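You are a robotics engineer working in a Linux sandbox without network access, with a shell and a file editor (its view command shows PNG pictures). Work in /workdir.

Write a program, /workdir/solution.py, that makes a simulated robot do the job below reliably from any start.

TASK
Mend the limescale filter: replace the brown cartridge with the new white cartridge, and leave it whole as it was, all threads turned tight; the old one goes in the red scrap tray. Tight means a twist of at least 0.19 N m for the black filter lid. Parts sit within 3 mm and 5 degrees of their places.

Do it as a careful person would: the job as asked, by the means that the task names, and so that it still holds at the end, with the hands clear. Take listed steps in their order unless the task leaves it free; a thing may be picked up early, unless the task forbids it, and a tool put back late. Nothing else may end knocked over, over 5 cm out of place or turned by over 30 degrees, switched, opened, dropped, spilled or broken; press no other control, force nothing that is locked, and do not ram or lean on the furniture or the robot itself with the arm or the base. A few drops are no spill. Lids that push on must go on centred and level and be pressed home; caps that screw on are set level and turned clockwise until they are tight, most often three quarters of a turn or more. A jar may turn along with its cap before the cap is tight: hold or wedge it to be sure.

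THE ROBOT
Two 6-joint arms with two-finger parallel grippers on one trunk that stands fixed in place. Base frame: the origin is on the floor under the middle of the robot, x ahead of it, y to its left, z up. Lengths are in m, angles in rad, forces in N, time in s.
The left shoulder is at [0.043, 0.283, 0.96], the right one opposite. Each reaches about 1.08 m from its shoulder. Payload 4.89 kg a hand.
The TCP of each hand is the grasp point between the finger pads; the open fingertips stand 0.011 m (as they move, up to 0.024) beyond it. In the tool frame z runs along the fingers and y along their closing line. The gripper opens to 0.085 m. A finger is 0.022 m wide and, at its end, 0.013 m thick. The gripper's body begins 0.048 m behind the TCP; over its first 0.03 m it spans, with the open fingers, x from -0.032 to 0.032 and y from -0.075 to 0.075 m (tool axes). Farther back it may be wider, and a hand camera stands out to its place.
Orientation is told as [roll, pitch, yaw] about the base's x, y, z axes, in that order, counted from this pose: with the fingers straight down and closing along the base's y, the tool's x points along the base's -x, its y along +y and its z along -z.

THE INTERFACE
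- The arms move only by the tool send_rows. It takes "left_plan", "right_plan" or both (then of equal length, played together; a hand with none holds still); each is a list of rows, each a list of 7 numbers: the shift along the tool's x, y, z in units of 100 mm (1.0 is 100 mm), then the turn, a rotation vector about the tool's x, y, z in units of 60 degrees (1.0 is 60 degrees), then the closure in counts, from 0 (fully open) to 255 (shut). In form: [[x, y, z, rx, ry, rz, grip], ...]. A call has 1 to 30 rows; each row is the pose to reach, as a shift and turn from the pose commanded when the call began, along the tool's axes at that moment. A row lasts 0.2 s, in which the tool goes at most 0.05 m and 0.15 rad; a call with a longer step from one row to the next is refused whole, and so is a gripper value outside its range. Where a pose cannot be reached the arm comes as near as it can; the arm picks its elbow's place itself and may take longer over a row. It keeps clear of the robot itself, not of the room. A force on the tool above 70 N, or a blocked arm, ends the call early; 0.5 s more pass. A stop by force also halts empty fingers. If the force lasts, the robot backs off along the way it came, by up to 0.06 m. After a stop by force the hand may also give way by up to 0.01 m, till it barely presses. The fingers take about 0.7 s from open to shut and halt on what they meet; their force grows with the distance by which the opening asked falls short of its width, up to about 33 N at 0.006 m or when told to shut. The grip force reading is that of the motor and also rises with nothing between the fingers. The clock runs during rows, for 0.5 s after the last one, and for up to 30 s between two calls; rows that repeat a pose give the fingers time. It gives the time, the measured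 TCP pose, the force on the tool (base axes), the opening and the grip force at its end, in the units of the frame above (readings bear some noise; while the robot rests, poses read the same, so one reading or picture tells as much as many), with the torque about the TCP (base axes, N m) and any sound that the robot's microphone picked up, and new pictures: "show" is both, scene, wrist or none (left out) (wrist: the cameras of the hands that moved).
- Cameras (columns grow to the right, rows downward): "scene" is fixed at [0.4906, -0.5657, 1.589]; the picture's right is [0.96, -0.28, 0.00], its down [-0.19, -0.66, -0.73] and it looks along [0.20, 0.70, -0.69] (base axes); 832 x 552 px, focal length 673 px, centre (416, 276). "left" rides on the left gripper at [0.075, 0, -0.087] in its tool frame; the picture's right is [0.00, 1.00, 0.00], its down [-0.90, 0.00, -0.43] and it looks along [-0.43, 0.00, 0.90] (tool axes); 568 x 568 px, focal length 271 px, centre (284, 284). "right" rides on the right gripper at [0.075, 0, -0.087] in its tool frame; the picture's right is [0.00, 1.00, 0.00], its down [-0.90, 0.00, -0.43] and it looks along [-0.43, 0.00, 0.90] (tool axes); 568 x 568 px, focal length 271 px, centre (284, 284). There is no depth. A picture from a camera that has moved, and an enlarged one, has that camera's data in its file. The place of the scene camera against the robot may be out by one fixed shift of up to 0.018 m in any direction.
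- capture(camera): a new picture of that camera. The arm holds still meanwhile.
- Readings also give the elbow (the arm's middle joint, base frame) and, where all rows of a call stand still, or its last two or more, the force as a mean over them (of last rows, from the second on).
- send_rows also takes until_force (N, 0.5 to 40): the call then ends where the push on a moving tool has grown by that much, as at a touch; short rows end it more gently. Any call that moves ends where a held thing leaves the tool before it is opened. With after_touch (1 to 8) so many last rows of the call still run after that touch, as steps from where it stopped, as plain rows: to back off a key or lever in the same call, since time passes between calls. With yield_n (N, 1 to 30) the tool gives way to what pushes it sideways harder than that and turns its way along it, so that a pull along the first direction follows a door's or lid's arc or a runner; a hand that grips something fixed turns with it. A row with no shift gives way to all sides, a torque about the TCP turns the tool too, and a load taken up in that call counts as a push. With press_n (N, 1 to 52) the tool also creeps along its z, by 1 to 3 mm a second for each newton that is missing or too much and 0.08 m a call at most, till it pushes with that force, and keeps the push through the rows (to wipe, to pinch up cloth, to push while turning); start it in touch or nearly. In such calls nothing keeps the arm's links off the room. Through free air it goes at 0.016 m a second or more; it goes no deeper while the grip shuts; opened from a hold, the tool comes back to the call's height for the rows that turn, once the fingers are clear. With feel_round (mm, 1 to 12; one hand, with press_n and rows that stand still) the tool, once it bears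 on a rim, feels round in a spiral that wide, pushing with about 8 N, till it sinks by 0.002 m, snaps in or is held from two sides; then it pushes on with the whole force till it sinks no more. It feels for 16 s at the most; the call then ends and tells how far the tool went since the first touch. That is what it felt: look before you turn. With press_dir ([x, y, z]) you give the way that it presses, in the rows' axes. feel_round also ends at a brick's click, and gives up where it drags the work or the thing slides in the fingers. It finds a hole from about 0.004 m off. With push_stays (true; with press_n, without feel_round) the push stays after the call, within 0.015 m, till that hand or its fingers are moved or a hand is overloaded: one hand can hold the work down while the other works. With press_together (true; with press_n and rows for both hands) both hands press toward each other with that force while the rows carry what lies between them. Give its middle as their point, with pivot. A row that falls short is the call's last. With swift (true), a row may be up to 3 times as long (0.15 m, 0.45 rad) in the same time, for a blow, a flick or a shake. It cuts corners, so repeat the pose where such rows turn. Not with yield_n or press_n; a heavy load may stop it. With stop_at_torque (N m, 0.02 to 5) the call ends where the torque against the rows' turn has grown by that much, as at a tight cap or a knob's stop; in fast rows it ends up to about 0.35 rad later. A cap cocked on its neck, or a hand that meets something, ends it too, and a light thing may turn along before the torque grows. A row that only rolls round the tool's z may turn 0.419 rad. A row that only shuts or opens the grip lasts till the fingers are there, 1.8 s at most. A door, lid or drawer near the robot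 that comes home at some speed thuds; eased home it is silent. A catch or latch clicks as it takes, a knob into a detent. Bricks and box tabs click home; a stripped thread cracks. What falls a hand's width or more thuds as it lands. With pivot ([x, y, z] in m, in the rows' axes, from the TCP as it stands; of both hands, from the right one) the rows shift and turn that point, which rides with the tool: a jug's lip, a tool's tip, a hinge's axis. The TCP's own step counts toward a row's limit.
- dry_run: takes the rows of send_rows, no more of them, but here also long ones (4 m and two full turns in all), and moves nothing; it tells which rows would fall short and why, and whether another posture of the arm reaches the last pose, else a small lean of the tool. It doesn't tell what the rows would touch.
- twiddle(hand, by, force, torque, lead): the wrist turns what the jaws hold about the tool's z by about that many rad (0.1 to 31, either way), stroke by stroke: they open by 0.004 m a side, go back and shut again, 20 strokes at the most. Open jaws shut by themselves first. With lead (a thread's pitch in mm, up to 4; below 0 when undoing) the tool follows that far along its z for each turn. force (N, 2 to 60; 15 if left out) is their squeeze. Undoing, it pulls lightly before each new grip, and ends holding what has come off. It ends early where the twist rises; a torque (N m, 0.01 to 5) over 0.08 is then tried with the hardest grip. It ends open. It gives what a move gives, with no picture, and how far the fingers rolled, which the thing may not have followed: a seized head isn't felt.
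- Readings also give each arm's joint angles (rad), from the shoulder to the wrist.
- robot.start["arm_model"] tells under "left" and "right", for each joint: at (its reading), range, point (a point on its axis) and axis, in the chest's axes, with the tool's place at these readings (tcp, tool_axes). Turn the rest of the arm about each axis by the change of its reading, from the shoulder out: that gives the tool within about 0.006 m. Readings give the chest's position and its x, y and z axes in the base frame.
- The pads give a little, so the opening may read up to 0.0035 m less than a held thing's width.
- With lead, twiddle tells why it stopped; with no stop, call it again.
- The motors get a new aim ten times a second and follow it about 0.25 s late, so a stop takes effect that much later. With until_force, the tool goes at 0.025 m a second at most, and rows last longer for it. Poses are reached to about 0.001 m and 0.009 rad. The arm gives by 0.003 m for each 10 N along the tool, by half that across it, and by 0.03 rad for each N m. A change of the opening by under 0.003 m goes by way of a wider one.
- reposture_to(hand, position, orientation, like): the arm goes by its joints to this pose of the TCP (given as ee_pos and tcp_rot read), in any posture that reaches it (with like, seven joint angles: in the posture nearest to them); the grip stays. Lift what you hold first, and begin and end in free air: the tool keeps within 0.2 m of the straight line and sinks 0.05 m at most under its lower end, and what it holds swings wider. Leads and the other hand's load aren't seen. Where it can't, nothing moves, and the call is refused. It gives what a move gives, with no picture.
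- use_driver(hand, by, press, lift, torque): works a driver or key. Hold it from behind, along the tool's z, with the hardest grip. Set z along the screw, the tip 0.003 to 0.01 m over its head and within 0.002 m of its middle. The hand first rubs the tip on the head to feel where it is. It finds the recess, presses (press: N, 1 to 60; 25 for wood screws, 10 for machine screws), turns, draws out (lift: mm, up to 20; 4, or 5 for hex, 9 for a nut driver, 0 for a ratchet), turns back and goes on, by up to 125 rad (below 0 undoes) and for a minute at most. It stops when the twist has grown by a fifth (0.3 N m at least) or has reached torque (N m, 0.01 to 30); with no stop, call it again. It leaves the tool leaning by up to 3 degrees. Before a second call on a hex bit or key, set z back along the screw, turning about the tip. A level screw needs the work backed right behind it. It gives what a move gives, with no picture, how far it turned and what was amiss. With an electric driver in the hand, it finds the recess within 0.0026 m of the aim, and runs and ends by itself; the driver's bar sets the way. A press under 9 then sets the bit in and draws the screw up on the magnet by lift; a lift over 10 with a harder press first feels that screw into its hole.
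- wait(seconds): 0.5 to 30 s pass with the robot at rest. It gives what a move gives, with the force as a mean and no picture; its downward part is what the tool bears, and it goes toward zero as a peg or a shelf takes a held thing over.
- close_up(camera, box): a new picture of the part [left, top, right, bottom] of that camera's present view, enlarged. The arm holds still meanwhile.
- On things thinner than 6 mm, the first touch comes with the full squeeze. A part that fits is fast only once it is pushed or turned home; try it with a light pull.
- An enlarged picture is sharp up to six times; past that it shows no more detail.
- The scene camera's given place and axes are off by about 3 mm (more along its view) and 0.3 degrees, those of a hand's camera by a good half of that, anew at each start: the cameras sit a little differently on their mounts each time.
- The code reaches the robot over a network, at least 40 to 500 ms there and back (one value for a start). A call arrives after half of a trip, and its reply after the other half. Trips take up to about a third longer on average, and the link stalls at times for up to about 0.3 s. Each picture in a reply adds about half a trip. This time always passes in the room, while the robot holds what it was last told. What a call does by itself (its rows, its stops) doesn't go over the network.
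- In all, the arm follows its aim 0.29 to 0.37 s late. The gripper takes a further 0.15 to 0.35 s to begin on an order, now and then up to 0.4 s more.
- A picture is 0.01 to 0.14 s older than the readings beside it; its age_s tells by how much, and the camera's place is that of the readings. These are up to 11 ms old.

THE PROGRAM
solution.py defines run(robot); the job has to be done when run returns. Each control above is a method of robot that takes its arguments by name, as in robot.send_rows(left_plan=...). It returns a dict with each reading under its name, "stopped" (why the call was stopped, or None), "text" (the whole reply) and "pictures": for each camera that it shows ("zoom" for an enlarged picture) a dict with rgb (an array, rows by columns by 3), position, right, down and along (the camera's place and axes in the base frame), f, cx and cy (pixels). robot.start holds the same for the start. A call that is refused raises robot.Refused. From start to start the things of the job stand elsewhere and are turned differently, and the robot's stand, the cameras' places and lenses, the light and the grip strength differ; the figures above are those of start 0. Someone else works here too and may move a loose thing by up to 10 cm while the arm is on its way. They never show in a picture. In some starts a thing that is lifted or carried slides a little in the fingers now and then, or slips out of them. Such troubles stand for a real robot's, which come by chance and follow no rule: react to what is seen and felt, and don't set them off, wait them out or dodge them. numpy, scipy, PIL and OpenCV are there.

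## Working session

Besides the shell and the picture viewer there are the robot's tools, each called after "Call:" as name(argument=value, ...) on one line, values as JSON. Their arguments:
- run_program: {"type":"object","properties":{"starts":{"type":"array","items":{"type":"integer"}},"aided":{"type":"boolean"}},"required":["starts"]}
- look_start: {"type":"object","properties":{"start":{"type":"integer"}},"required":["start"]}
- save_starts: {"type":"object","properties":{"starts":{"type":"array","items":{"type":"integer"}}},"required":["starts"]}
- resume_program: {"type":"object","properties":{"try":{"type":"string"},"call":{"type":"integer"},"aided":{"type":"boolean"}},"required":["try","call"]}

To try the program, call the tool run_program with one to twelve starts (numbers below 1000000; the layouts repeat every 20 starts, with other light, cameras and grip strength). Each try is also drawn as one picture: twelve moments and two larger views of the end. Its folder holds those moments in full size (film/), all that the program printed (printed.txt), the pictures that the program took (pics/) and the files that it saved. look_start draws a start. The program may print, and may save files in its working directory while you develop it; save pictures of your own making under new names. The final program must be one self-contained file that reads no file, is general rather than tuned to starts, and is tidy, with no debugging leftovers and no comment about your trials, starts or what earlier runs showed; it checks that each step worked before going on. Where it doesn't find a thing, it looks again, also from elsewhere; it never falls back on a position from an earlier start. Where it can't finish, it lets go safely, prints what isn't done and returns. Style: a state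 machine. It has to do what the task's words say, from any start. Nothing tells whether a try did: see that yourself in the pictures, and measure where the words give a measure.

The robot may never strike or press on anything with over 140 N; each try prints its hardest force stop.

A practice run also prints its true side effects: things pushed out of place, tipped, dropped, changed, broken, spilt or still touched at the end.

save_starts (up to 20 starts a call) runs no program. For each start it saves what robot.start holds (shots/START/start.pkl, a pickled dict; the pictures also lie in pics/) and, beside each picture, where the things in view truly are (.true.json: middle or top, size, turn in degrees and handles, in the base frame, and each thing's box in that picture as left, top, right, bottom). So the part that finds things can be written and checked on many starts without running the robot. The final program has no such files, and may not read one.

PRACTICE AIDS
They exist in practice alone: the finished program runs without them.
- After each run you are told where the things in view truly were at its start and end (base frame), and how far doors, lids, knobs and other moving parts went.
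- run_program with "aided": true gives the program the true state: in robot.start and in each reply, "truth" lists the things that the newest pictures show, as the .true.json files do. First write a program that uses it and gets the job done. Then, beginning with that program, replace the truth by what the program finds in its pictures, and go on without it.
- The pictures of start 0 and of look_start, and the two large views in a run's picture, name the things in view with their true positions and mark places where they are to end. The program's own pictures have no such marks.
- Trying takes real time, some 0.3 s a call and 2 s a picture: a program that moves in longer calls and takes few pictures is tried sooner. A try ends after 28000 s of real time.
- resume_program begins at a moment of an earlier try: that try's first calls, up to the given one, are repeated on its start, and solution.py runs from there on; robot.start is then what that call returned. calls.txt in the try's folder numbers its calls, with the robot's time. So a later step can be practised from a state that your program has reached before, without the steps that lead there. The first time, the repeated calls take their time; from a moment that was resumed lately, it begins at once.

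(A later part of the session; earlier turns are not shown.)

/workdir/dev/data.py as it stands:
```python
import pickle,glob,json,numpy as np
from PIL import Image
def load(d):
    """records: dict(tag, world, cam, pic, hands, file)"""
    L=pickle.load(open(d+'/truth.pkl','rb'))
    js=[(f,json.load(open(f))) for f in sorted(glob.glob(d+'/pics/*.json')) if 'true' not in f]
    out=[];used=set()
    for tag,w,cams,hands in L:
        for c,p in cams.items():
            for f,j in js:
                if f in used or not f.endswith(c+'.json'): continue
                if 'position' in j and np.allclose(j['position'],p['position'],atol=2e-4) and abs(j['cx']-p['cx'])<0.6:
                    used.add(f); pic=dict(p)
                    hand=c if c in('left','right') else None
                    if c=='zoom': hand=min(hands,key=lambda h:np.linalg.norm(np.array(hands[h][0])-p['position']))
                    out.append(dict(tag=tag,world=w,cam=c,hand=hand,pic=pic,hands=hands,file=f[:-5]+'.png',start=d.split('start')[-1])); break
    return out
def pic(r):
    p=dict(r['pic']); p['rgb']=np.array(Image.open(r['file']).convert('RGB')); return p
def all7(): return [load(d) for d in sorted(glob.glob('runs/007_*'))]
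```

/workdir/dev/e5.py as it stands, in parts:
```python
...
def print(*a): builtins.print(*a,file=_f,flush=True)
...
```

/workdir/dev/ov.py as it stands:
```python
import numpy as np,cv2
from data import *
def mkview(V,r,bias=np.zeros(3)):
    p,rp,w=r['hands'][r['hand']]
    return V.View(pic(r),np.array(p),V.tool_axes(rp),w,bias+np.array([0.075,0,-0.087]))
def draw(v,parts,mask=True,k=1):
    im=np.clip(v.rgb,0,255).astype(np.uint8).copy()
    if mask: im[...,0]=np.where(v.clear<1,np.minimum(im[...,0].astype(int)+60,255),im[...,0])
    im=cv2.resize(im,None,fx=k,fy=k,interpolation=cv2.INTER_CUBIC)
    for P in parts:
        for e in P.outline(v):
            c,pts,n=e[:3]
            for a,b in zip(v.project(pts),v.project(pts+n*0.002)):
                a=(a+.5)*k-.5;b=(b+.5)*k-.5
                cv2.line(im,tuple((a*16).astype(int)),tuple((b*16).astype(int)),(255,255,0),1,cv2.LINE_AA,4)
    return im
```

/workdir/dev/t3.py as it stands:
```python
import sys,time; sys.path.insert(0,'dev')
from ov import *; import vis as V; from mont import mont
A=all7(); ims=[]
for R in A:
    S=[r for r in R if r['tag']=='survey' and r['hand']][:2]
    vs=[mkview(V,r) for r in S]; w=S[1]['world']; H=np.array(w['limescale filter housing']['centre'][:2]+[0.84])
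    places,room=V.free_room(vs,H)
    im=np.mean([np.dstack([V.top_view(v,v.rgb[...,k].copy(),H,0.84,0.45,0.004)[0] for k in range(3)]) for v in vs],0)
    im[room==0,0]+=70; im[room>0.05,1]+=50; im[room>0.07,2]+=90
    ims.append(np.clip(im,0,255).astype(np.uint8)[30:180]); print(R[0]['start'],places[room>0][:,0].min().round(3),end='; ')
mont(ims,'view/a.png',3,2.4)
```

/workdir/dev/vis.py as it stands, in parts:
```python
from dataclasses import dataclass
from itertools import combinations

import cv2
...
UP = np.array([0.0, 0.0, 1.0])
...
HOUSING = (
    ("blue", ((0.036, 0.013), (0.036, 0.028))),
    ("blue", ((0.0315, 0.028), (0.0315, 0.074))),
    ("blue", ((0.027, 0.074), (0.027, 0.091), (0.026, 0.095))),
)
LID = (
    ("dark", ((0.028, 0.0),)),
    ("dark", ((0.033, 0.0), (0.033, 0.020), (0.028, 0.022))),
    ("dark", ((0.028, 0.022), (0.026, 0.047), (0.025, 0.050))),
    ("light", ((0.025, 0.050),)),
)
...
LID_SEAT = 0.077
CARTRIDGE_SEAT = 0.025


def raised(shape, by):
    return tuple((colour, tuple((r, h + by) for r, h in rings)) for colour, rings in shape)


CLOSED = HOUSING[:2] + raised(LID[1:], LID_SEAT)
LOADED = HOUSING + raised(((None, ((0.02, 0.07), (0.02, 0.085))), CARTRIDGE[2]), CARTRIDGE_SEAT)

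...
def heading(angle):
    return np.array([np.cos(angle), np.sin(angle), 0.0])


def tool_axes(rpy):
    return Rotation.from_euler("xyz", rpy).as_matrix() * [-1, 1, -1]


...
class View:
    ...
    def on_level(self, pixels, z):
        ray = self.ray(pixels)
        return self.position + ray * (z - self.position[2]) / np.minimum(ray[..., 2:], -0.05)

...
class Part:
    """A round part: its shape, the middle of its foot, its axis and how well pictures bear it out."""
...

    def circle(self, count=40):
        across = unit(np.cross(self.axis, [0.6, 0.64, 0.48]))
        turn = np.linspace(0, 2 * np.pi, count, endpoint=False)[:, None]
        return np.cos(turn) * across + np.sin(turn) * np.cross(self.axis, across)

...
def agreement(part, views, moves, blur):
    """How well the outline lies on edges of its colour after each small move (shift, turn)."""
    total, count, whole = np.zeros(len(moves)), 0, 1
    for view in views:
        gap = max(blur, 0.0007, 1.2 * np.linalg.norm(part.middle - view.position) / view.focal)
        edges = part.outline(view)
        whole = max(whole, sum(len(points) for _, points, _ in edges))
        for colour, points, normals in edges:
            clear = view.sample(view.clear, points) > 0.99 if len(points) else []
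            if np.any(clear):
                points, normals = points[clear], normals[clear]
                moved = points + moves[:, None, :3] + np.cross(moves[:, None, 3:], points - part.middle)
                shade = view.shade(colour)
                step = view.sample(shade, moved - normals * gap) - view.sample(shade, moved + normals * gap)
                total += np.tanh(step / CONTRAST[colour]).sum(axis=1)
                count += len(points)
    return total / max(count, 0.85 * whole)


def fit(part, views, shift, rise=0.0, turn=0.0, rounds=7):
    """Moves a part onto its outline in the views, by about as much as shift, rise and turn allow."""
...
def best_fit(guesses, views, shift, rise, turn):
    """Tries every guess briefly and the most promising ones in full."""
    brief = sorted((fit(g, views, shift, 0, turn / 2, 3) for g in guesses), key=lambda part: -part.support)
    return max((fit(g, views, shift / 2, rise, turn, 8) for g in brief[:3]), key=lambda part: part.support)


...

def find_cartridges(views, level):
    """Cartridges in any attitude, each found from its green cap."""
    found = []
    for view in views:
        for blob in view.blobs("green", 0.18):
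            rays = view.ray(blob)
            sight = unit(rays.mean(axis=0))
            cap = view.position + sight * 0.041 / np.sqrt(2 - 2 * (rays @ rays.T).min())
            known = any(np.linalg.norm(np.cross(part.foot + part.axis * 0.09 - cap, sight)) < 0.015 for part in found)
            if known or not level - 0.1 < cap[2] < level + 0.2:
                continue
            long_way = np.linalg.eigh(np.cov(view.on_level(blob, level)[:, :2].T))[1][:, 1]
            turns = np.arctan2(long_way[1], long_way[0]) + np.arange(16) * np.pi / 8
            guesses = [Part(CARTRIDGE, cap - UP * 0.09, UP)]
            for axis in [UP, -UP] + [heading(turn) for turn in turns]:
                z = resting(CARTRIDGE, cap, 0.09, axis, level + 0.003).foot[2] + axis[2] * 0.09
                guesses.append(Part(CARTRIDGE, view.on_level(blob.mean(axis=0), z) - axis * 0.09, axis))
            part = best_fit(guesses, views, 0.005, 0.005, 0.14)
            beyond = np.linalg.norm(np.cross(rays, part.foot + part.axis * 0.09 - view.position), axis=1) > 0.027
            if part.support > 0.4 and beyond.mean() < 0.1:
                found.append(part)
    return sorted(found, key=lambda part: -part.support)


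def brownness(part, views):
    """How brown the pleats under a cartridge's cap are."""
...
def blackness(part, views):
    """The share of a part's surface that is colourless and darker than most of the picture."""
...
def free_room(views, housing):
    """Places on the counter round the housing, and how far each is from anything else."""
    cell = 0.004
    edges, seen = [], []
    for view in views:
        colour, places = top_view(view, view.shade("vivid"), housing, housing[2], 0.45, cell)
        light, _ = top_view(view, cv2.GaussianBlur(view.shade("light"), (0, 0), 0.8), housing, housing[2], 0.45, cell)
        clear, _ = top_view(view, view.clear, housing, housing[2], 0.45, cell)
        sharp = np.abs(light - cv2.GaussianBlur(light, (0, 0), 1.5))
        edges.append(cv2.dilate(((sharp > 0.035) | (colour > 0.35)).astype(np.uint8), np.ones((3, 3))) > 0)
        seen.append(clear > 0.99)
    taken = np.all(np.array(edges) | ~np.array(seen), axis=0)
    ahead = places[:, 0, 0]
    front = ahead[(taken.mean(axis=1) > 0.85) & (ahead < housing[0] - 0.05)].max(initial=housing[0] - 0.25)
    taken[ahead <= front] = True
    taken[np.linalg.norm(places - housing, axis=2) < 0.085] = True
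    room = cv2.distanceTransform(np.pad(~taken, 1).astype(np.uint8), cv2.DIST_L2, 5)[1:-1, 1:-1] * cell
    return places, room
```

View /workdir/view/a.png

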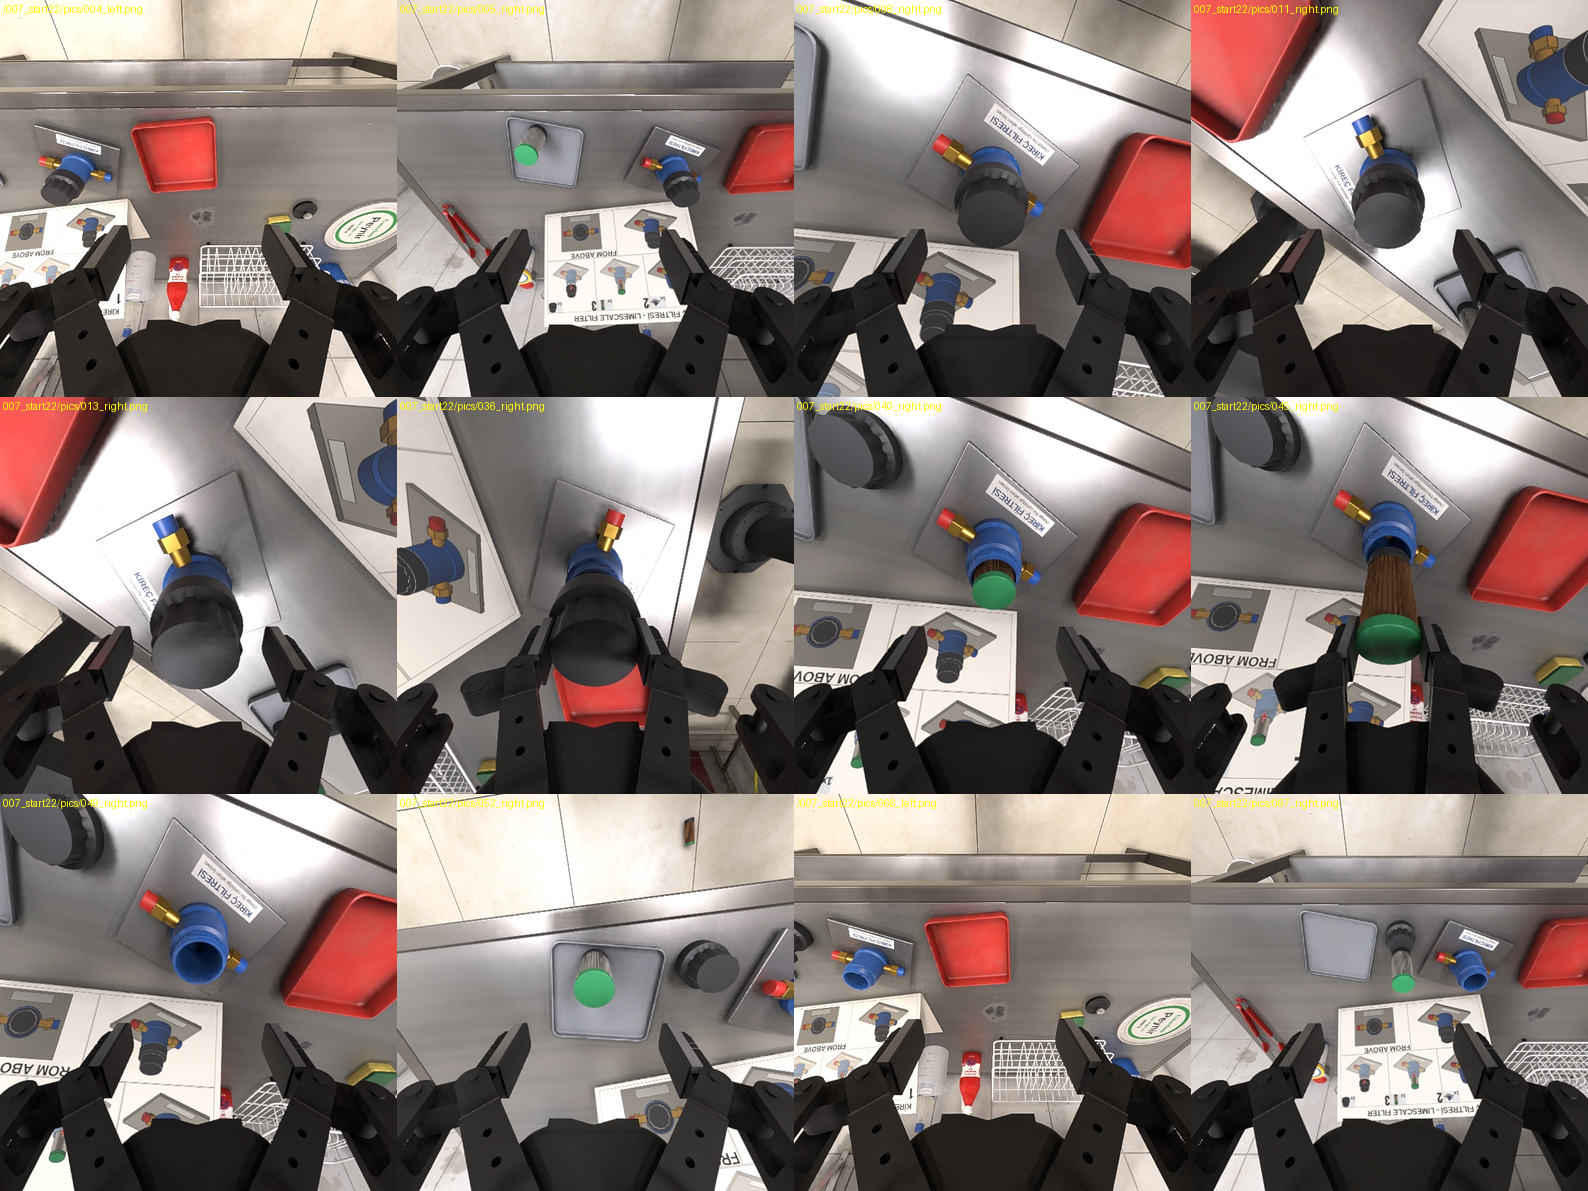

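```bash
cd /workdir; cat > dev/t5.py <<'E'
import sys,time; sys.path.insert(0,'dev')
from ov import *; import vis as V; from mont import mont
np.set_printoptions(precision=1,suppress=True,linewidth=200)
A=all7()
BODY=V.HOUSING[:2]; TOP=V.CARTRIDGE[1:]
for R in A:
    rs=[r for r in R if r['tag']=='housing closed']
    H=np.array(rs[0]['world']['limescale filter housing']['centre'][:2]+[0.84])
    vs=[mkview(V,r) for r in rs]
    P=[V.fit(V.Part(V.CLOSED,H+[0.002,-0.002,0],V.UP),[v],0.004,0.003,rounds=9) for v in vs]
    M=np.vstack([np.c_[np.eye(3)[:,:2],-v.tool] for v in vs]); y=np.concatenate([p.foot-[0,0,0.84] for p in P])
    x=np.linalg.lstsq(M,y,rcond=None)[0]; b=x[2:]
    print(rs[0]['start'],'err',(x[:2]-H[:2])*1e3,'b',b*1e3)
    for r in R:
        if r['hand']!=rs[0]['hand'] or r['tag'] not in('housing closed','housing old','housing empty','old held','lid held'): continue
        if r is rs[1]: continue
        v=mkview(V,r,b); G=H+[0.003,-0.003,0]
        o=[]
        for n,s in (('body',BODY),('empty',V.HOUSING),('loaded',V.LOADED),('closed',V.CLOSED)):
            p=V.fit(V.Part(s,G,V.UP),[v],0.005); o.append('%s %.2f %s'%(n,p.support,(p.foot-H)[:2]*1e3))
        c=V.best_fit([V.Part(TOP,H+V.UP*(0.025+h),V.UP) for h in (0,0.012,0.025,0.04,0.06)],[v],0.003,0.006,0)
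        l=V.best_fit([V.Part(V.LID[1:],H+V.UP*(0.077+h),V.UP) for h in (0,0.008,0.018)],[v],0.002,0.004,0.0)
        print('   %-14s'%r['tag'],' | '.join(o),'| cap %.2f'%c.support,(c.foot-H-[0,0,.025])*1e3,'br %.2f'%V.brownness(c,[v]),'| lid %.2f*%.2f'%(l.support,V.blackness(l,[v])),(l.foot-H-[0,0,.077])*1e3)
E
python3 dev/t5.py
```

```text
20 err [-0.4  0.1] b [-0.   0.8 -1.4]
   housing closed body 0.33 [-0.  -0.4] | empty 0.29 [-0.1 -0.3] | loaded 0.22 [-0.1 -0.2] | closed 0.76 [-0.3 -0. ] | cap 0.05 [ 5.  -2.7 46.7] br -0.09 | lid 0.82*1.00 [-0.5 -0.  -0.2]
   lid held       body 0.43 [-0.3  0.5] | empty 0.38 [-0.2  0.4] | loaded 0.29 [-0.   0.3] | closed 0.24 [-0.4 -0.4] | cap 0.18 [-5.  -5.8  0.6] br -0.63 | lid 0.23*1.00 [ 5.2  5.2 22.1]
   housing old    body 0.57 [ 0.6 -0.1] | empty 0.60 [ 0.4 -0.2] | loaded 0.75 [ 0.3 -0.1] | closed 0.25 [-0.1  0.4] | cap 0.80 [ 0.2 -0.   0.1] br 0.44 | lid 0.16*0.07 [-3.4  1.7 -1.3]
   old held       body 0.59 [ 0.6 -0.6] | empty 0.61 [ 0.4 -0.6] | loaded 0.58 [ 0.3 -0.3] | closed 0.22 [ 2.8 -5.3] | cap 0.37 [ 1.5 -0.7 -3.8] br -0.66 | lid 0.16*0.19 [5.7 1.7 0.6]
   housing empty  body 0.60 [ 0.7 -0.2] | empty 0.80 [ 0.5 -0. ] | loaded 0.47 [ 0.8 -0. ] | closed 0.24 [-0.5  0.5] | cap 0.14 [ 5.   5.6 41.8] br -0.70 | lid 0.14*0.29 [ 1.1 -4.   8.4]
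21 err [ 0.1 -0. ] b [-1.1 -1.6 -1.3]
   housing closed body 0.31 [ 0.4 -1.5] | empty 0.28 [ 0.5 -1.4] | loaded 0.21 [ 0.5 -1.5] | closed 0.76 [ 0.2 -0. ] | cap 0.12 [ 2.1  8.5 39.1] br -0.10 | lid 0.82*1.00 [-0.1  0.   0.4]
   lid held       body 0.42 [ 0.8 -0.2] | empty 0.38 [ 0.8 -0.2] | loaded 0.29 [ 0.9 -0.1] | closed 0.18 [ 0.7 -1.1] | cap 0.17 [-3.5 -6.7  0.2] br -0.64 | lid 0.24*1.00 [ 4.8  5.7 23.8]
   housing old    body 0.53 [ 0.8 -1. ] | empty 0.56 [ 0.6 -0.6] | loaded 0.73 [ 0.3 -0.4] | closed 0.28 [-0.4 -0. ] | cap 0.81 [-0.2 -0.3  0.3] br 0.43 | lid 0.14*0.05 [-0.8  2.4 -0.3]
   old held       body 0.58 [ 1.  -0.6] | empty 0.59 [ 0.9 -0.6] | loaded 0.56 [ 1.  -0.3] | closed 0.20 [ 4.3 -4.7] | cap 0.33 [ 2.4 -0.1 -2.7] br -0.68 | lid 0.18*0.17 [4.6 1.3 6.3]
   housing empty  body 0.60 [ 0.9 -0.5] | empty 0.79 [ 0.4 -0.2] | loaded 0.47 [ 1.  -0.4] | closed 0.21 [-0.4 -0.8] | cap 0.13 [-0.7  3.3 48.8] br -0.70 | lid 0.11*0.25 [3.4 1.8 8.6]
22 err [-0.9  0. ] b [ 3.5  0.5 -1.9]
   housing closed body 0.32 [-0.3  0.2] | empty 0.30 [-0.3  0.2] | loaded 0.23 [-0.3  0.3] | closed 0.77 [-0.8  0.1] | cap 0.10 [-1.9  3.  61. ] br -0.01 | lid 0.84*1.00 [-1.3 -0.1  0.5]
   lid held       body 0.39 [-0.6 -0. ] | empty 0.35 [-0.6  0.2] | loaded 0.27 [-0.5  0.2] | closed 0.26 [-1.1  2.6] | cap 0.35 [-2.2  3.  60.8] br 0.02 | lid 0.30*1.00 [-0.4  1.  22.7]
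   housing old    body 0.55 [-0.   0.6] | empty 0.59 [-0.6  0.4] | loaded 0.78 [-0.5  0.3] | closed 0.28 [-1.8  0.6] | cap 0.87 [-1.1  0.   1. ] br 0.47 | lid 0.16*0.08 [-3.3  0.5  1.5]
   old held       body 0.61 [0.3 0.4] | empty 0.62 [-0.2  0.3] | loaded 0.59 [-0.1  0.3] | closed 0.28 [4.2 3.5] | cap 0.30 [ 1.6  0.3 -3.6] br -0.65 | lid 0.22*0.18 [ 0.6  3.4 10. ]
   housing empty  body 0.63 [-0.   0.4] | empty 0.82 [-0.4  0.1] | loaded 0.49 [-0.1  0.1] | closed 0.24 [4.3 3.6] | cap 0.10 [ 2.6 -3.  40. ] br -0.66 | lid 0.17*0.25 [4.3 3.3 0.7]
23 err [-0.4  0.1] b [-1.1  2.5 -1.2]
   housing closed body 0.48 [-0.4 -0.2] | empty 0.42 [-0.4 -0.2] | loaded 0.33 [-0.4 -0.2] | closed 0.84 [-0.2  0.2] | cap 0.08 [-0.5 -3.  52.1] br -0.14 | lid 0.84*1.00 [-0.5  0.2  0.2]
   lid held       body 0.39 [-0.2  0.7] | empty 0.34 [-0.2  1.2] | loaded 0.26 [-0.2  1.1] | closed 0.29 [-1.   1.5] | cap 0.31 [-1.3  1.9 61.4] br -0.11 | lid 0.28*1.00 [ 0.4  0.9 19.1]
   housing old    body 0.59 [0.  0.4] | empty 0.65 [-0.2  0.5] | loaded 0.81 [-0.1  0.5] | closed 0.34 [-0.8  0.5] | cap 0.82 [-0.   0.5  0.1] br 0.40 | lid 0.20*0.15 [-5.5 -1.3  7.2]
   old held       body 0.65 [0.1 1.1] | empty 0.65 [0.1 1. ] | loaded 0.53 [0.3 0.3] | closed 0.26 [-0.7  0.3] | cap 0.36 [ 1.4 -1.1 -3.1] br -0.65 | lid 0.22*0.17 [-2.4  3.8 22.7]
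   housing empty  body 0.67 [0.2 0.8] | empty 0.86 [0.  0.8] | loaded 0.51 [0.4 0.9] | closed 0.22 [-0.5  0.7] | cap 0.19 [ 1.6  1.5 44.1] br -0.73 | lid 0.13*0.21 [-2.3 -0.1  6.4]
28 err [-0.5 -0.3] b [-0.5 -0.1 -1.5]
   housing closed body 0.45 [-0.1 -0.6] | empty 0.41 [-0.  -0.5] | loaded 0.31 [-0.  -0.5] | closed 0.82 [ 0.  -0.5] | cap 0.03 [ 3.5  0.6 60.5] br -0.11 | lid 0.82*1.00 [-0.9 -0.4  1.7]
   lid held       body 0.42 [-0.  -0.1] | empty 0.38 [-0.  -0.1] | loaded 0.29 [0.  0.3] | closed 0.26 [0.  1.5] | cap 0.27 [-2.4  2.1 60.6] br -0.09 | lid 0.37*1.00 [ 1.2  5.3 25.9]
   housing old    body 0.62 [ 0.3 -0.2] | empty 0.65 [-0.1 -0. ] | loaded 0.81 [0. 0.] | closed 0.29 [-0.4 -0.4] | cap 0.84 [-0.1 -0.3  0.4] br 0.39 | lid 0.24*0.14 [-5.8 -2.5  8.5]
   old held       body 0.63 [0.4 0.3] | empty 0.64 [0.1 0.5] | loaded 0.62 [0.1 0.4] | closed 0.25 [-0.7  0.1] | cap 0.36 [ 1.2  0.4 -3.3] br -0.65 | lid 0.20*0.20 [ 3.5  5.  -1.8]
   housing empty  body 0.66 [ 0.5 -0. ] | empty 0.85 [-0.1 -0.1] | loaded 0.51 [0.3 0.1] | closed 0.24 [-1.1  0.4] | cap 0.11 [ 4.8 -2.1 40.3] br -0.71 | lid 0.16*0.30 [ 3.2 -1.   8.2]
33 err [-0.9 -0.7] b [ 1.  -0.7 -1.7]
   housing closed body 0.43 [ 0.2 -1.8] | empty 0.38 [ 0.2 -1.7] | loaded 0.30 [ 0.4 -1.7] | closed 0.78 [-0.6 -0.5] | cap 0.06 [-0.1 -1.7 60.1] br -0.00 | lid 0.80*1.00 [-1.  -0.6  0.5]
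   lid held       body 0.40 [-0.3 -0.3] | empty 0.35 [-0.4 -0.3] | loaded 0.28 [-0.4 -0.3] | closed 0.26 [-0.5  2.9] | cap 0.30 [-1.2  3.2 61.2] br 0.02 | lid 0.25*1.00 [ 1.2  1.8 18.6]
   housing old    body 0.62 [-0.1 -0.4] | empty 0.65 [-0.7  0. ] | loaded 0.82 [-0.5 -0.1] | closed 0.34 [-1.3  0.1] | cap 0.87 [-0.9 -0.4  0.5] br 0.46 | lid 0.18*0.07 [-3.5  0.3  1.3]
   old held       body 0.65 [ 0.3 -0.1] | empty 0.65 [-0.4 -0. ] | loaded 0.58 [0.2 0.5] | closed 0.28 [5.5 0.1] | cap 0.30 [ 1.7  1.4 -3.1] br -0.62 | lid 0.22*0.19 [ 6.3  1.  -0.6]
   housing empty  body 0.68 [ 0.3 -0.1] | empty 0.86 [-0.4 -0.1] | loaded 0.53 [0.2 0.1] | closed 0.25 [-1.2  0. ] | cap 0.14 [ 2.4  5.  38.1] br -0.69 | lid 0.15*0.28 [-0.7  0.7 14.7]
34 err [-0.6  0. ] b [-0.2 -0.6  2.4]
   housing closed body 0.47 [-0.3  0.3] | empty 0.42 [-0.1  0.5] | loaded 0.33 [-0.2  0.6] | closed 0.82 [-0.4  0.1] | cap 0.10 [-2.2  3.8 66.7] br 0.02 | lid 0.82*1.00 [-0.9 -0.2  1.4]
   lid held       body 0.40 [ 0.5 -0.1] | empty 0.37 [0.5 0.1] | loaded 0.28 [0.5 0.3] | closed 0.26 [-0.3  2. ] | cap 0.30 [ 0.4  4.1 59.9] br 0.06 | lid 0.37*1.00 [ 1.1  6.  22.5]
   housing old    body 0.62 [0.1 0.5] | empty 0.65 [0.  0.3] | loaded 0.83 [0.1 0.2] | closed 0.31 [-0.8 -0. ] | cap 0.87 [-0.6 -0.2  1.1] br 0.48 | lid 0.22*0.14 [-5.9 -2.5  8.6]
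   old held       body 0.66 [0.3 0.2] | empty 0.67 [0.1 0.1] | loaded 0.60 [ 0.5 -0.1] | closed 0.26 [-0.7 -1.2] | cap 0.30 [ 1.  -0.5 -0.3] br -0.60 | lid 0.21*0.16 [3.9 1.8 5.7]
   housing empty  body 0.69 [0.  0.2] | empty 0.87 [-0.1  0. ] | loaded 0.52 [0.2 0.1] | closed 0.26 [-0.8 -0.7] | cap 0.10 [ 4.9 -3.5 38.2] br -0.66 | lid 0.22*0.32 [2.6 1.9 7.8]
35 err [-0.3  0. ] b [-1.3 -0.2  2.9]
   housing closed body 0.35 [ 0.3 -0.4] | empty 0.32 [ 0.9 -1.6] | loaded 0.25 [ 0.9 -1.7] | closed 0.77 [-0.4 -0. ] | cap 0.05 [-0.4 -0.1 59.2] br -0.00 | lid 0.80*1.00 [-0.6 -0.1  0.1]
   lid held       body 0.42 [ 0.2 -0.1] | empty 0.39 [ 0.3 -0. ] | loaded 0.31 [ 0.3 -0.1] | closed 0.31 [-0.8  1.5] | cap 0.33 [ 1.7  5.8 58.9] br 0.02 | lid 0.32*1.00 [-0.1  7.1 17.1]
   housing old    body 0.59 [ 0.6 -0.2] | empty 0.60 [ 0.6 -0.2] | loaded 0.76 [ 0.3 -0.4] | closed 0.28 [-1.1 -0.5] | cap 0.86 [-0.5 -0.9  0.9] br 0.45 | lid 0.14*0.06 [-1.8  0.4 -1.4]
   old held       body 0.60 [ 1.4 -0.1] | empty 0.62 [ 0.7 -0.3] | loaded 0.58 [ 0.4 -0.6] | closed 0.25 [5.5 0.6] | cap 0.33 [ 0.4 -1.1 -1.4] br -0.60 | lid 0.21*0.19 [ 4.7  3.5 -1.1]
   housing empty  body 0.63 [1.1 0.1] | empty 0.81 [0.3 0. ] | loaded 0.48 [1.  0.3] | closed 0.21 [ 6.1 -0.8] | cap 0.10 [ 2.1  4.8 40. ] br -0.69 | lid 0.18*0.49 [ 2.1 -0.  17.3]
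36 err [-0.3  0.1] b [ 0.7 -0.   2.1]
   housing closed body 0.47 [-0.6  0.1] | empty 0.43 [-0.6  0.1] | loaded 0.33 [-0.7  0.2] | closed 0.82 [-0.3  0.1] | cap 0.10 [ 2.8 -0.2 61.4] br -0.05 | lid 0.81*1.00 [-0.5 -0.  -0.1]
   lid held       body 0.42 [-0.9  0.1] | empty 0.38 [-0.8  0.1] | loaded 0.28 [-0.9 -0.1] | closed 0.28 [-0.7 -0.8] | cap 0.16 [-4.6 -6.3 -1.1] br -0.58 | lid 0.24*1.00 [ 4.8  5.1 21.9]
   housing old    body 0.60 [-0.2  0. ] | empty 0.64 [-0.3 -0.1] | loaded 0.79 [-0.2 -0.1] | closed 0.34 [-0.8  0.6] | cap 0.83 [-0.   0.1  0.1] br 0.45 | lid 0.21*0.05 [-1.7  1.7 -5.4]
   old held       body 0.63 [-0.2  0.4] | empty 0.66 [-0.6  0.2] | loaded 0.60 [-0.1  0.4] | closed 0.29 [-1.7  0.9] | cap 0.34 [ 2.2 -0.1 -5.3] br -0.67 | lid 0.15*0.18 [2.8 3.3 8.1]
   housing empty  body 0.67 [-0.1  0.1] | empty 0.85 [-0.6  0.2] | loaded 0.52 [-0.2  0.1] | closed 0.33 [-1.1  0.5] | cap 0.09 [ 3.2  2.1 39.8] br -0.69 | lid 0.14*0.11 [-1.9  0.9  0.9]
37 err [0.2 0.9] b [ 1.2 -1.1 -0.9]
   housing closed body 0.33 [0.2 0.6] | empty 0.30 [0.4 0.6] | loaded 0.23 [0.3 0.7] | closed 0.78 [0.4 0.9] | cap 0.10 [ 4.1 -1.8 59.2] br -0.01 | lid 0.81*1.00 [0.2 0.9 0.1]
   lid held       body 0.53 [0.6 0.1] | empty 0.47 [0.6 0.1] | loaded 0.36 [0.5 0.2] | closed 0.26 [-0.  -0.6] | cap 0.28 [-0.3  1.9 59.9] br -0.03 | lid 0.16*1.00 [ 6.4  1.7 20.9]
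   housing old    body 0.55 [0.6 0.3] | empty 0.60 [-0.1  0.7] | loaded 0.79 [-0.   0.6] | closed 0.31 [-0.7  1.2] | cap 0.86 [0.1 0.7 0. ] br 0.46 | lid 0.14*0.12 [-1.3  1.7  1.2]
   old held       body 0.58 [ 0.5 -0.1] | empty 0.59 [-0.1  0.1] | loaded 0.58 [ 0.4 -0. ] | closed 0.21 [-1.1  0.8] | cap 0.33 [ 2.  -0.5 -3.7] br -0.67 | lid 0.14*0.17 [4.1 1.8 7.2]
   housing empty  body 0.61 [0.4 0. ] | empty 0.81 [0.2 0.1] | loaded 0.47 [ 0.7 -0.1] | closed 0.22 [-0.5  0.3] | cap 0.13 [ 4.6  1.3 40.2] br -0.63 | lid 0.12*0.52 [ 0.6  1.4 23.7]
38 err [0.  0.3] b [-0.7 -2.1 -1.1]
   housing closed body 0.30 [-0.3  0.3] | empty 0.27 [-0.2  0.3] | loaded 0.21 [-0.3  0.3] | closed 0.76 [0.  0.3] | cap 0.06 [-2.   3.8 12.6] br 0.01 | lid 0.81*1.00 [ 0.2  0.3 -0.5]
   lid held       body 0.51 [-0.1  0.4] | empty 0.45 [-0.1  0.3] | loaded 0.34 [-0.1  0.3] | closed 0.27 [-1.1 -0.2] | cap 0.17 [-2.4 -8.3  0.8] br -0.59 | lid 0.24*1.00 [ 3.2  6.3 20. ]
   housing old    body 0.53 [-0.1  0.1] | empty 0.57 [-0.3  0. ] | loaded 0.74 [-0. -0.] | closed 0.29 [-1.4  0.3] | cap 0.86 [-0.8  0.3  1.3] br 0.48 | lid 0.20*0.12 [-5.6  0.9  6.7]
   old held       body 0.56 [0.4 0.2] | empty 0.58 [0.2 0.3] | loaded 0.57 [0.2 0.4] | closed 0.18 [ 4.4 -3.4] | cap 0.35 [-0.1  0.9  1.6] br -0.64 | lid 0.12*0.17 [ 6.2  2.1 -0.5]
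   housing empty  body 0.57 [0.1 0.2] | empty 0.76 [-0.1  0.4] | loaded 0.45 [0.1 0.3] | closed 0.19 [-1.5  0.1] | cap 0.14 [ 2.  -4.4 40.6] br -0.62 | lid 0.12*0.27 [ 2.2 -1.3  7.4]
39 err [-1.1 -0. ] b [ 3. -2. -5.]
   housing closed body 0.40 [-0.  -1.9] | empty 0.37 [-0.  -1.7] | loaded 0.28 [-0.  -1.7] | closed 0.77 [-1. -0.] | cap 0.07 [-3.9  1.8 51.6] br 0.03 | lid 0.80*1.00 [-1.   0.1 -0.6]
   lid held       body 0.43 [0.4 0.2] | empty 0.39 [0.4 0.1] | loaded 0.30 [0.3 0.2] | closed 0.31 [-0.2  3.1] | cap 0.31 [-1.5  2.3 61.1] br 0.07 | lid 0.37*1.00 [ 0.5  6.6 23.5]
   housing old    body 0.61 [ 0.2 -0.4] | empty 0.64 [-0.5 -0.4] | loaded 0.83 [-0.3 -0.3] | closed 0.35 [-1.3  0.1] | cap 0.90 [-0.2 -0.4  0.3] br 0.51 | lid 0.20*0.07 [-2.2  0.5 -0. ]
   old held       body 0.62 [ 0.6 -0.4] | empty 0.62 [-0.  -0.2] | loaded 0.80 [-0.6 -0.2] | closed 0.29 [-1.  -0.4] | cap 0.90 [-1.9 -0.7  1.3] br 0.50 | lid 0.21*0.11 [3.6 2.  4.8]
   housing empty  body 0.62 [ 0.  -0.5] | empty 0.62 [-0.4 -0.6] | loaded 0.81 [-0.7 -0.6] | closed 0.33 [-1.2 -0.2] | cap 0.91 [-1.8 -0.8  1.1] br 0.50 | lid 0.15*0.10 [-1.5  0.1  0.1]
```

```bash
cd /workdir; python3 - <<'E'
s=open('dev/vis.py').read()
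s=s.replace('''from dataclasses import dataclass
from itertools import combinations
''','''"""Replaces the cartridge of a limescale filter and screws its lid tight again.

The hand cameras find each part by fitting its outline to their pictures. A state machine
does one step at a time and looks at the housing after each to decide what comes next.
"""

from dataclasses import dataclass, replace
from enum import Enum, auto
from itertools import combinations, count, product
''')
s=s.replace('''LOADED = HOUSING''','''LOOSE = HOUSING[:2] + raised(LID[1:], LID_SEAT + THREAD)
LOADED = HOUSING''')
s=s.replace('''CARTRIDGE_SEAT = 0.025
''','''CARTRIDGE_SEAT = 0.025
THREAD = 0.008
PITCH = 0.0027
''')
s=s.replace('''def tool_axes(rpy):''','''def apart(one, other):
    return np.linalg.norm(one[..., :2] - other[..., :2], axis=-1)


def tool_axes(rpy):''')
s=s.replace('''def find_cartridges(views, level):''','''def find_filter(views, near, rise):
    """The filter round a known place, in the shape that it now has."""
    blobs = [view.on_level(blob.mean(axis=0), near[2] + 0.04) for view in views for blob in view.blobs("blue", 0.25)]
    places = [near] + [blob - UP * 0.04 for blob in blobs if apart(blob, near) < 0.25]
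    shapes = (HOUSING, LOADED, CLOSED, LOOSE)
    rough = best_fit([Part(shape, place, UP) for place in places for shape in shapes[::2]], views, 0.01, rise, 0)
    return max((fit(Part(shape, rough.foot, UP), views, 0.003, rise) for shape in shapes), key=lambda part: part.support)


def find_cartridges(views, level):''')
s=s.replace("def circle(self, count=40):","def circle(self):").replace("np.linspace(0, 2 * np.pi, count, endpoint=False)[:, None]","np.linspace(0, 2 * np.pi, 40, endpoint=False)[:, None]")
s=s.replace("total, count, whole = np.zeros(len(moves)), 0, 1","total, seen, whole = np.zeros(len(moves)), 0, 1").replace("count += len(points)","seen += len(points)").replace("max(count, 0.85 * whole)","max(seen, 0.85 * whole)")
s=s.replace("housing[2], 0.45, cell)","housing[2], span, cell)").replace("    cell = 0.004\n","    span, cell = 0.6, 0.004\n")
open('dev/vis.py','w').write(s)
E
cat > dev/t6.py <<'E'
import sys,time; sys.path.insert(0,'dev')
from ov import *; import vis as V
np.set_printoptions(precision=1,suppress=True,linewidth=200)
A=all7(); N={V.HOUSING:'empty',V.LOADED:'loaded',V.CLOSED:'closed',V.LOOSE:'loose'}
rng=np.random.default_rng(1)
for R in A:
    o=[]
    H=np.array(R[6]['world']['limescale filter housing']['centre'][:2]+[0.84])
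    S=[r for r in R if r['tag']=='survey' and r['hand']]
    for rs in [[r] for r in R if r['tag'] in('housing closed','housing old','housing empty')]+[S[:2],S[2:]]:
        t=time.time(); p=V.find_filter([mkview(V,r) for r in rs],H+V.heading(rng.uniform(0,7))*0.08,0.003)
        o.append('%s %.2f %.0f'%(N[p.shape],p.support,np.linalg.norm(p.foot-H)*1e3))
    print(R[0]['start'],' | '.join(o),'%.1fs'%(time.time()-t))
E
python3 dev/t6.py; python3 dev/t3.py
```

```text
20 closed 0.76 2 | closed 0.89 2 | loaded 0.75 1 | empty 0.81 1 | closed 0.85 1 | empty 0.72 3 1.4s
21 closed 0.76 2 | closed 0.89 3 | loaded 0.73 2 | empty 0.79 2 | closed 0.84 2 | empty 0.85 3 2.0s
22 closed 0.77 3 | closed 0.80 5 | loaded 0.79 3 | empty 0.82 4 | closed 0.79 2 | empty 0.81 3 1.7s
23 closed 0.85 3 | closed 0.80 3 | loaded 0.81 3 | empty 0.86 2 | closed 0.83 2 | empty 0.85 2 2.2s
28 closed 0.83 1 | closed 0.77 3 | loaded 0.81 1 | empty 0.85 2 | closed 0.82 3 | empty 0.82 1 1.9s
33 closed 0.79 1 | closed 0.76 3 | loaded 0.82 2 | empty 0.86 2 | closed 0.82 1 | empty 0.85 4 2.1s
34 closed 0.83 4 | closed 0.80 2 | loaded 0.83 3 | empty 0.87 3 | closed 0.80 2 | empty 0.85 3 1.7s
35 closed 0.77 4 | closed 0.85 4 | loaded 0.77 4 | empty 0.82 4 | closed 0.84 3 | empty 0.89 5 2.1s
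36 closed 0.82 2 | closed 0.85 2 | loaded 0.79 2 | empty 0.86 2 | closed 0.84 0 | empty 0.81 1 2.5s
37 closed 0.78 2 | closed 0.84 2 | loaded 0.79 2 | empty 0.81 2 | closed 0.79 4 | empty 0.85 3 1.4s
38 closed 0.75 3 | closed 0.83 3 | loaded 0.76 3 | empty 0.78 4 | closed 0.84 3 | empty 0.87 2 1.4s
39 closed 0.77 6 | closed 0.80 8 | loaded 0.83 5 | loaded 0.81 5 | closed 0.84 2 | loaded 0.83 2 1.3sTraceback (most recent call last):
  File "/workdir/dev/t3.py", line 9, in <module>
    im[room==0,0]+=70; im[room>0.05,1]+=50; im[room>0.07,2]+=90
    ~~^^^^^^^^^^^
IndexError: boolean index did not match indexed array along axis 0; size of axis is 226 but size of corresponding boolean axis is 301
```

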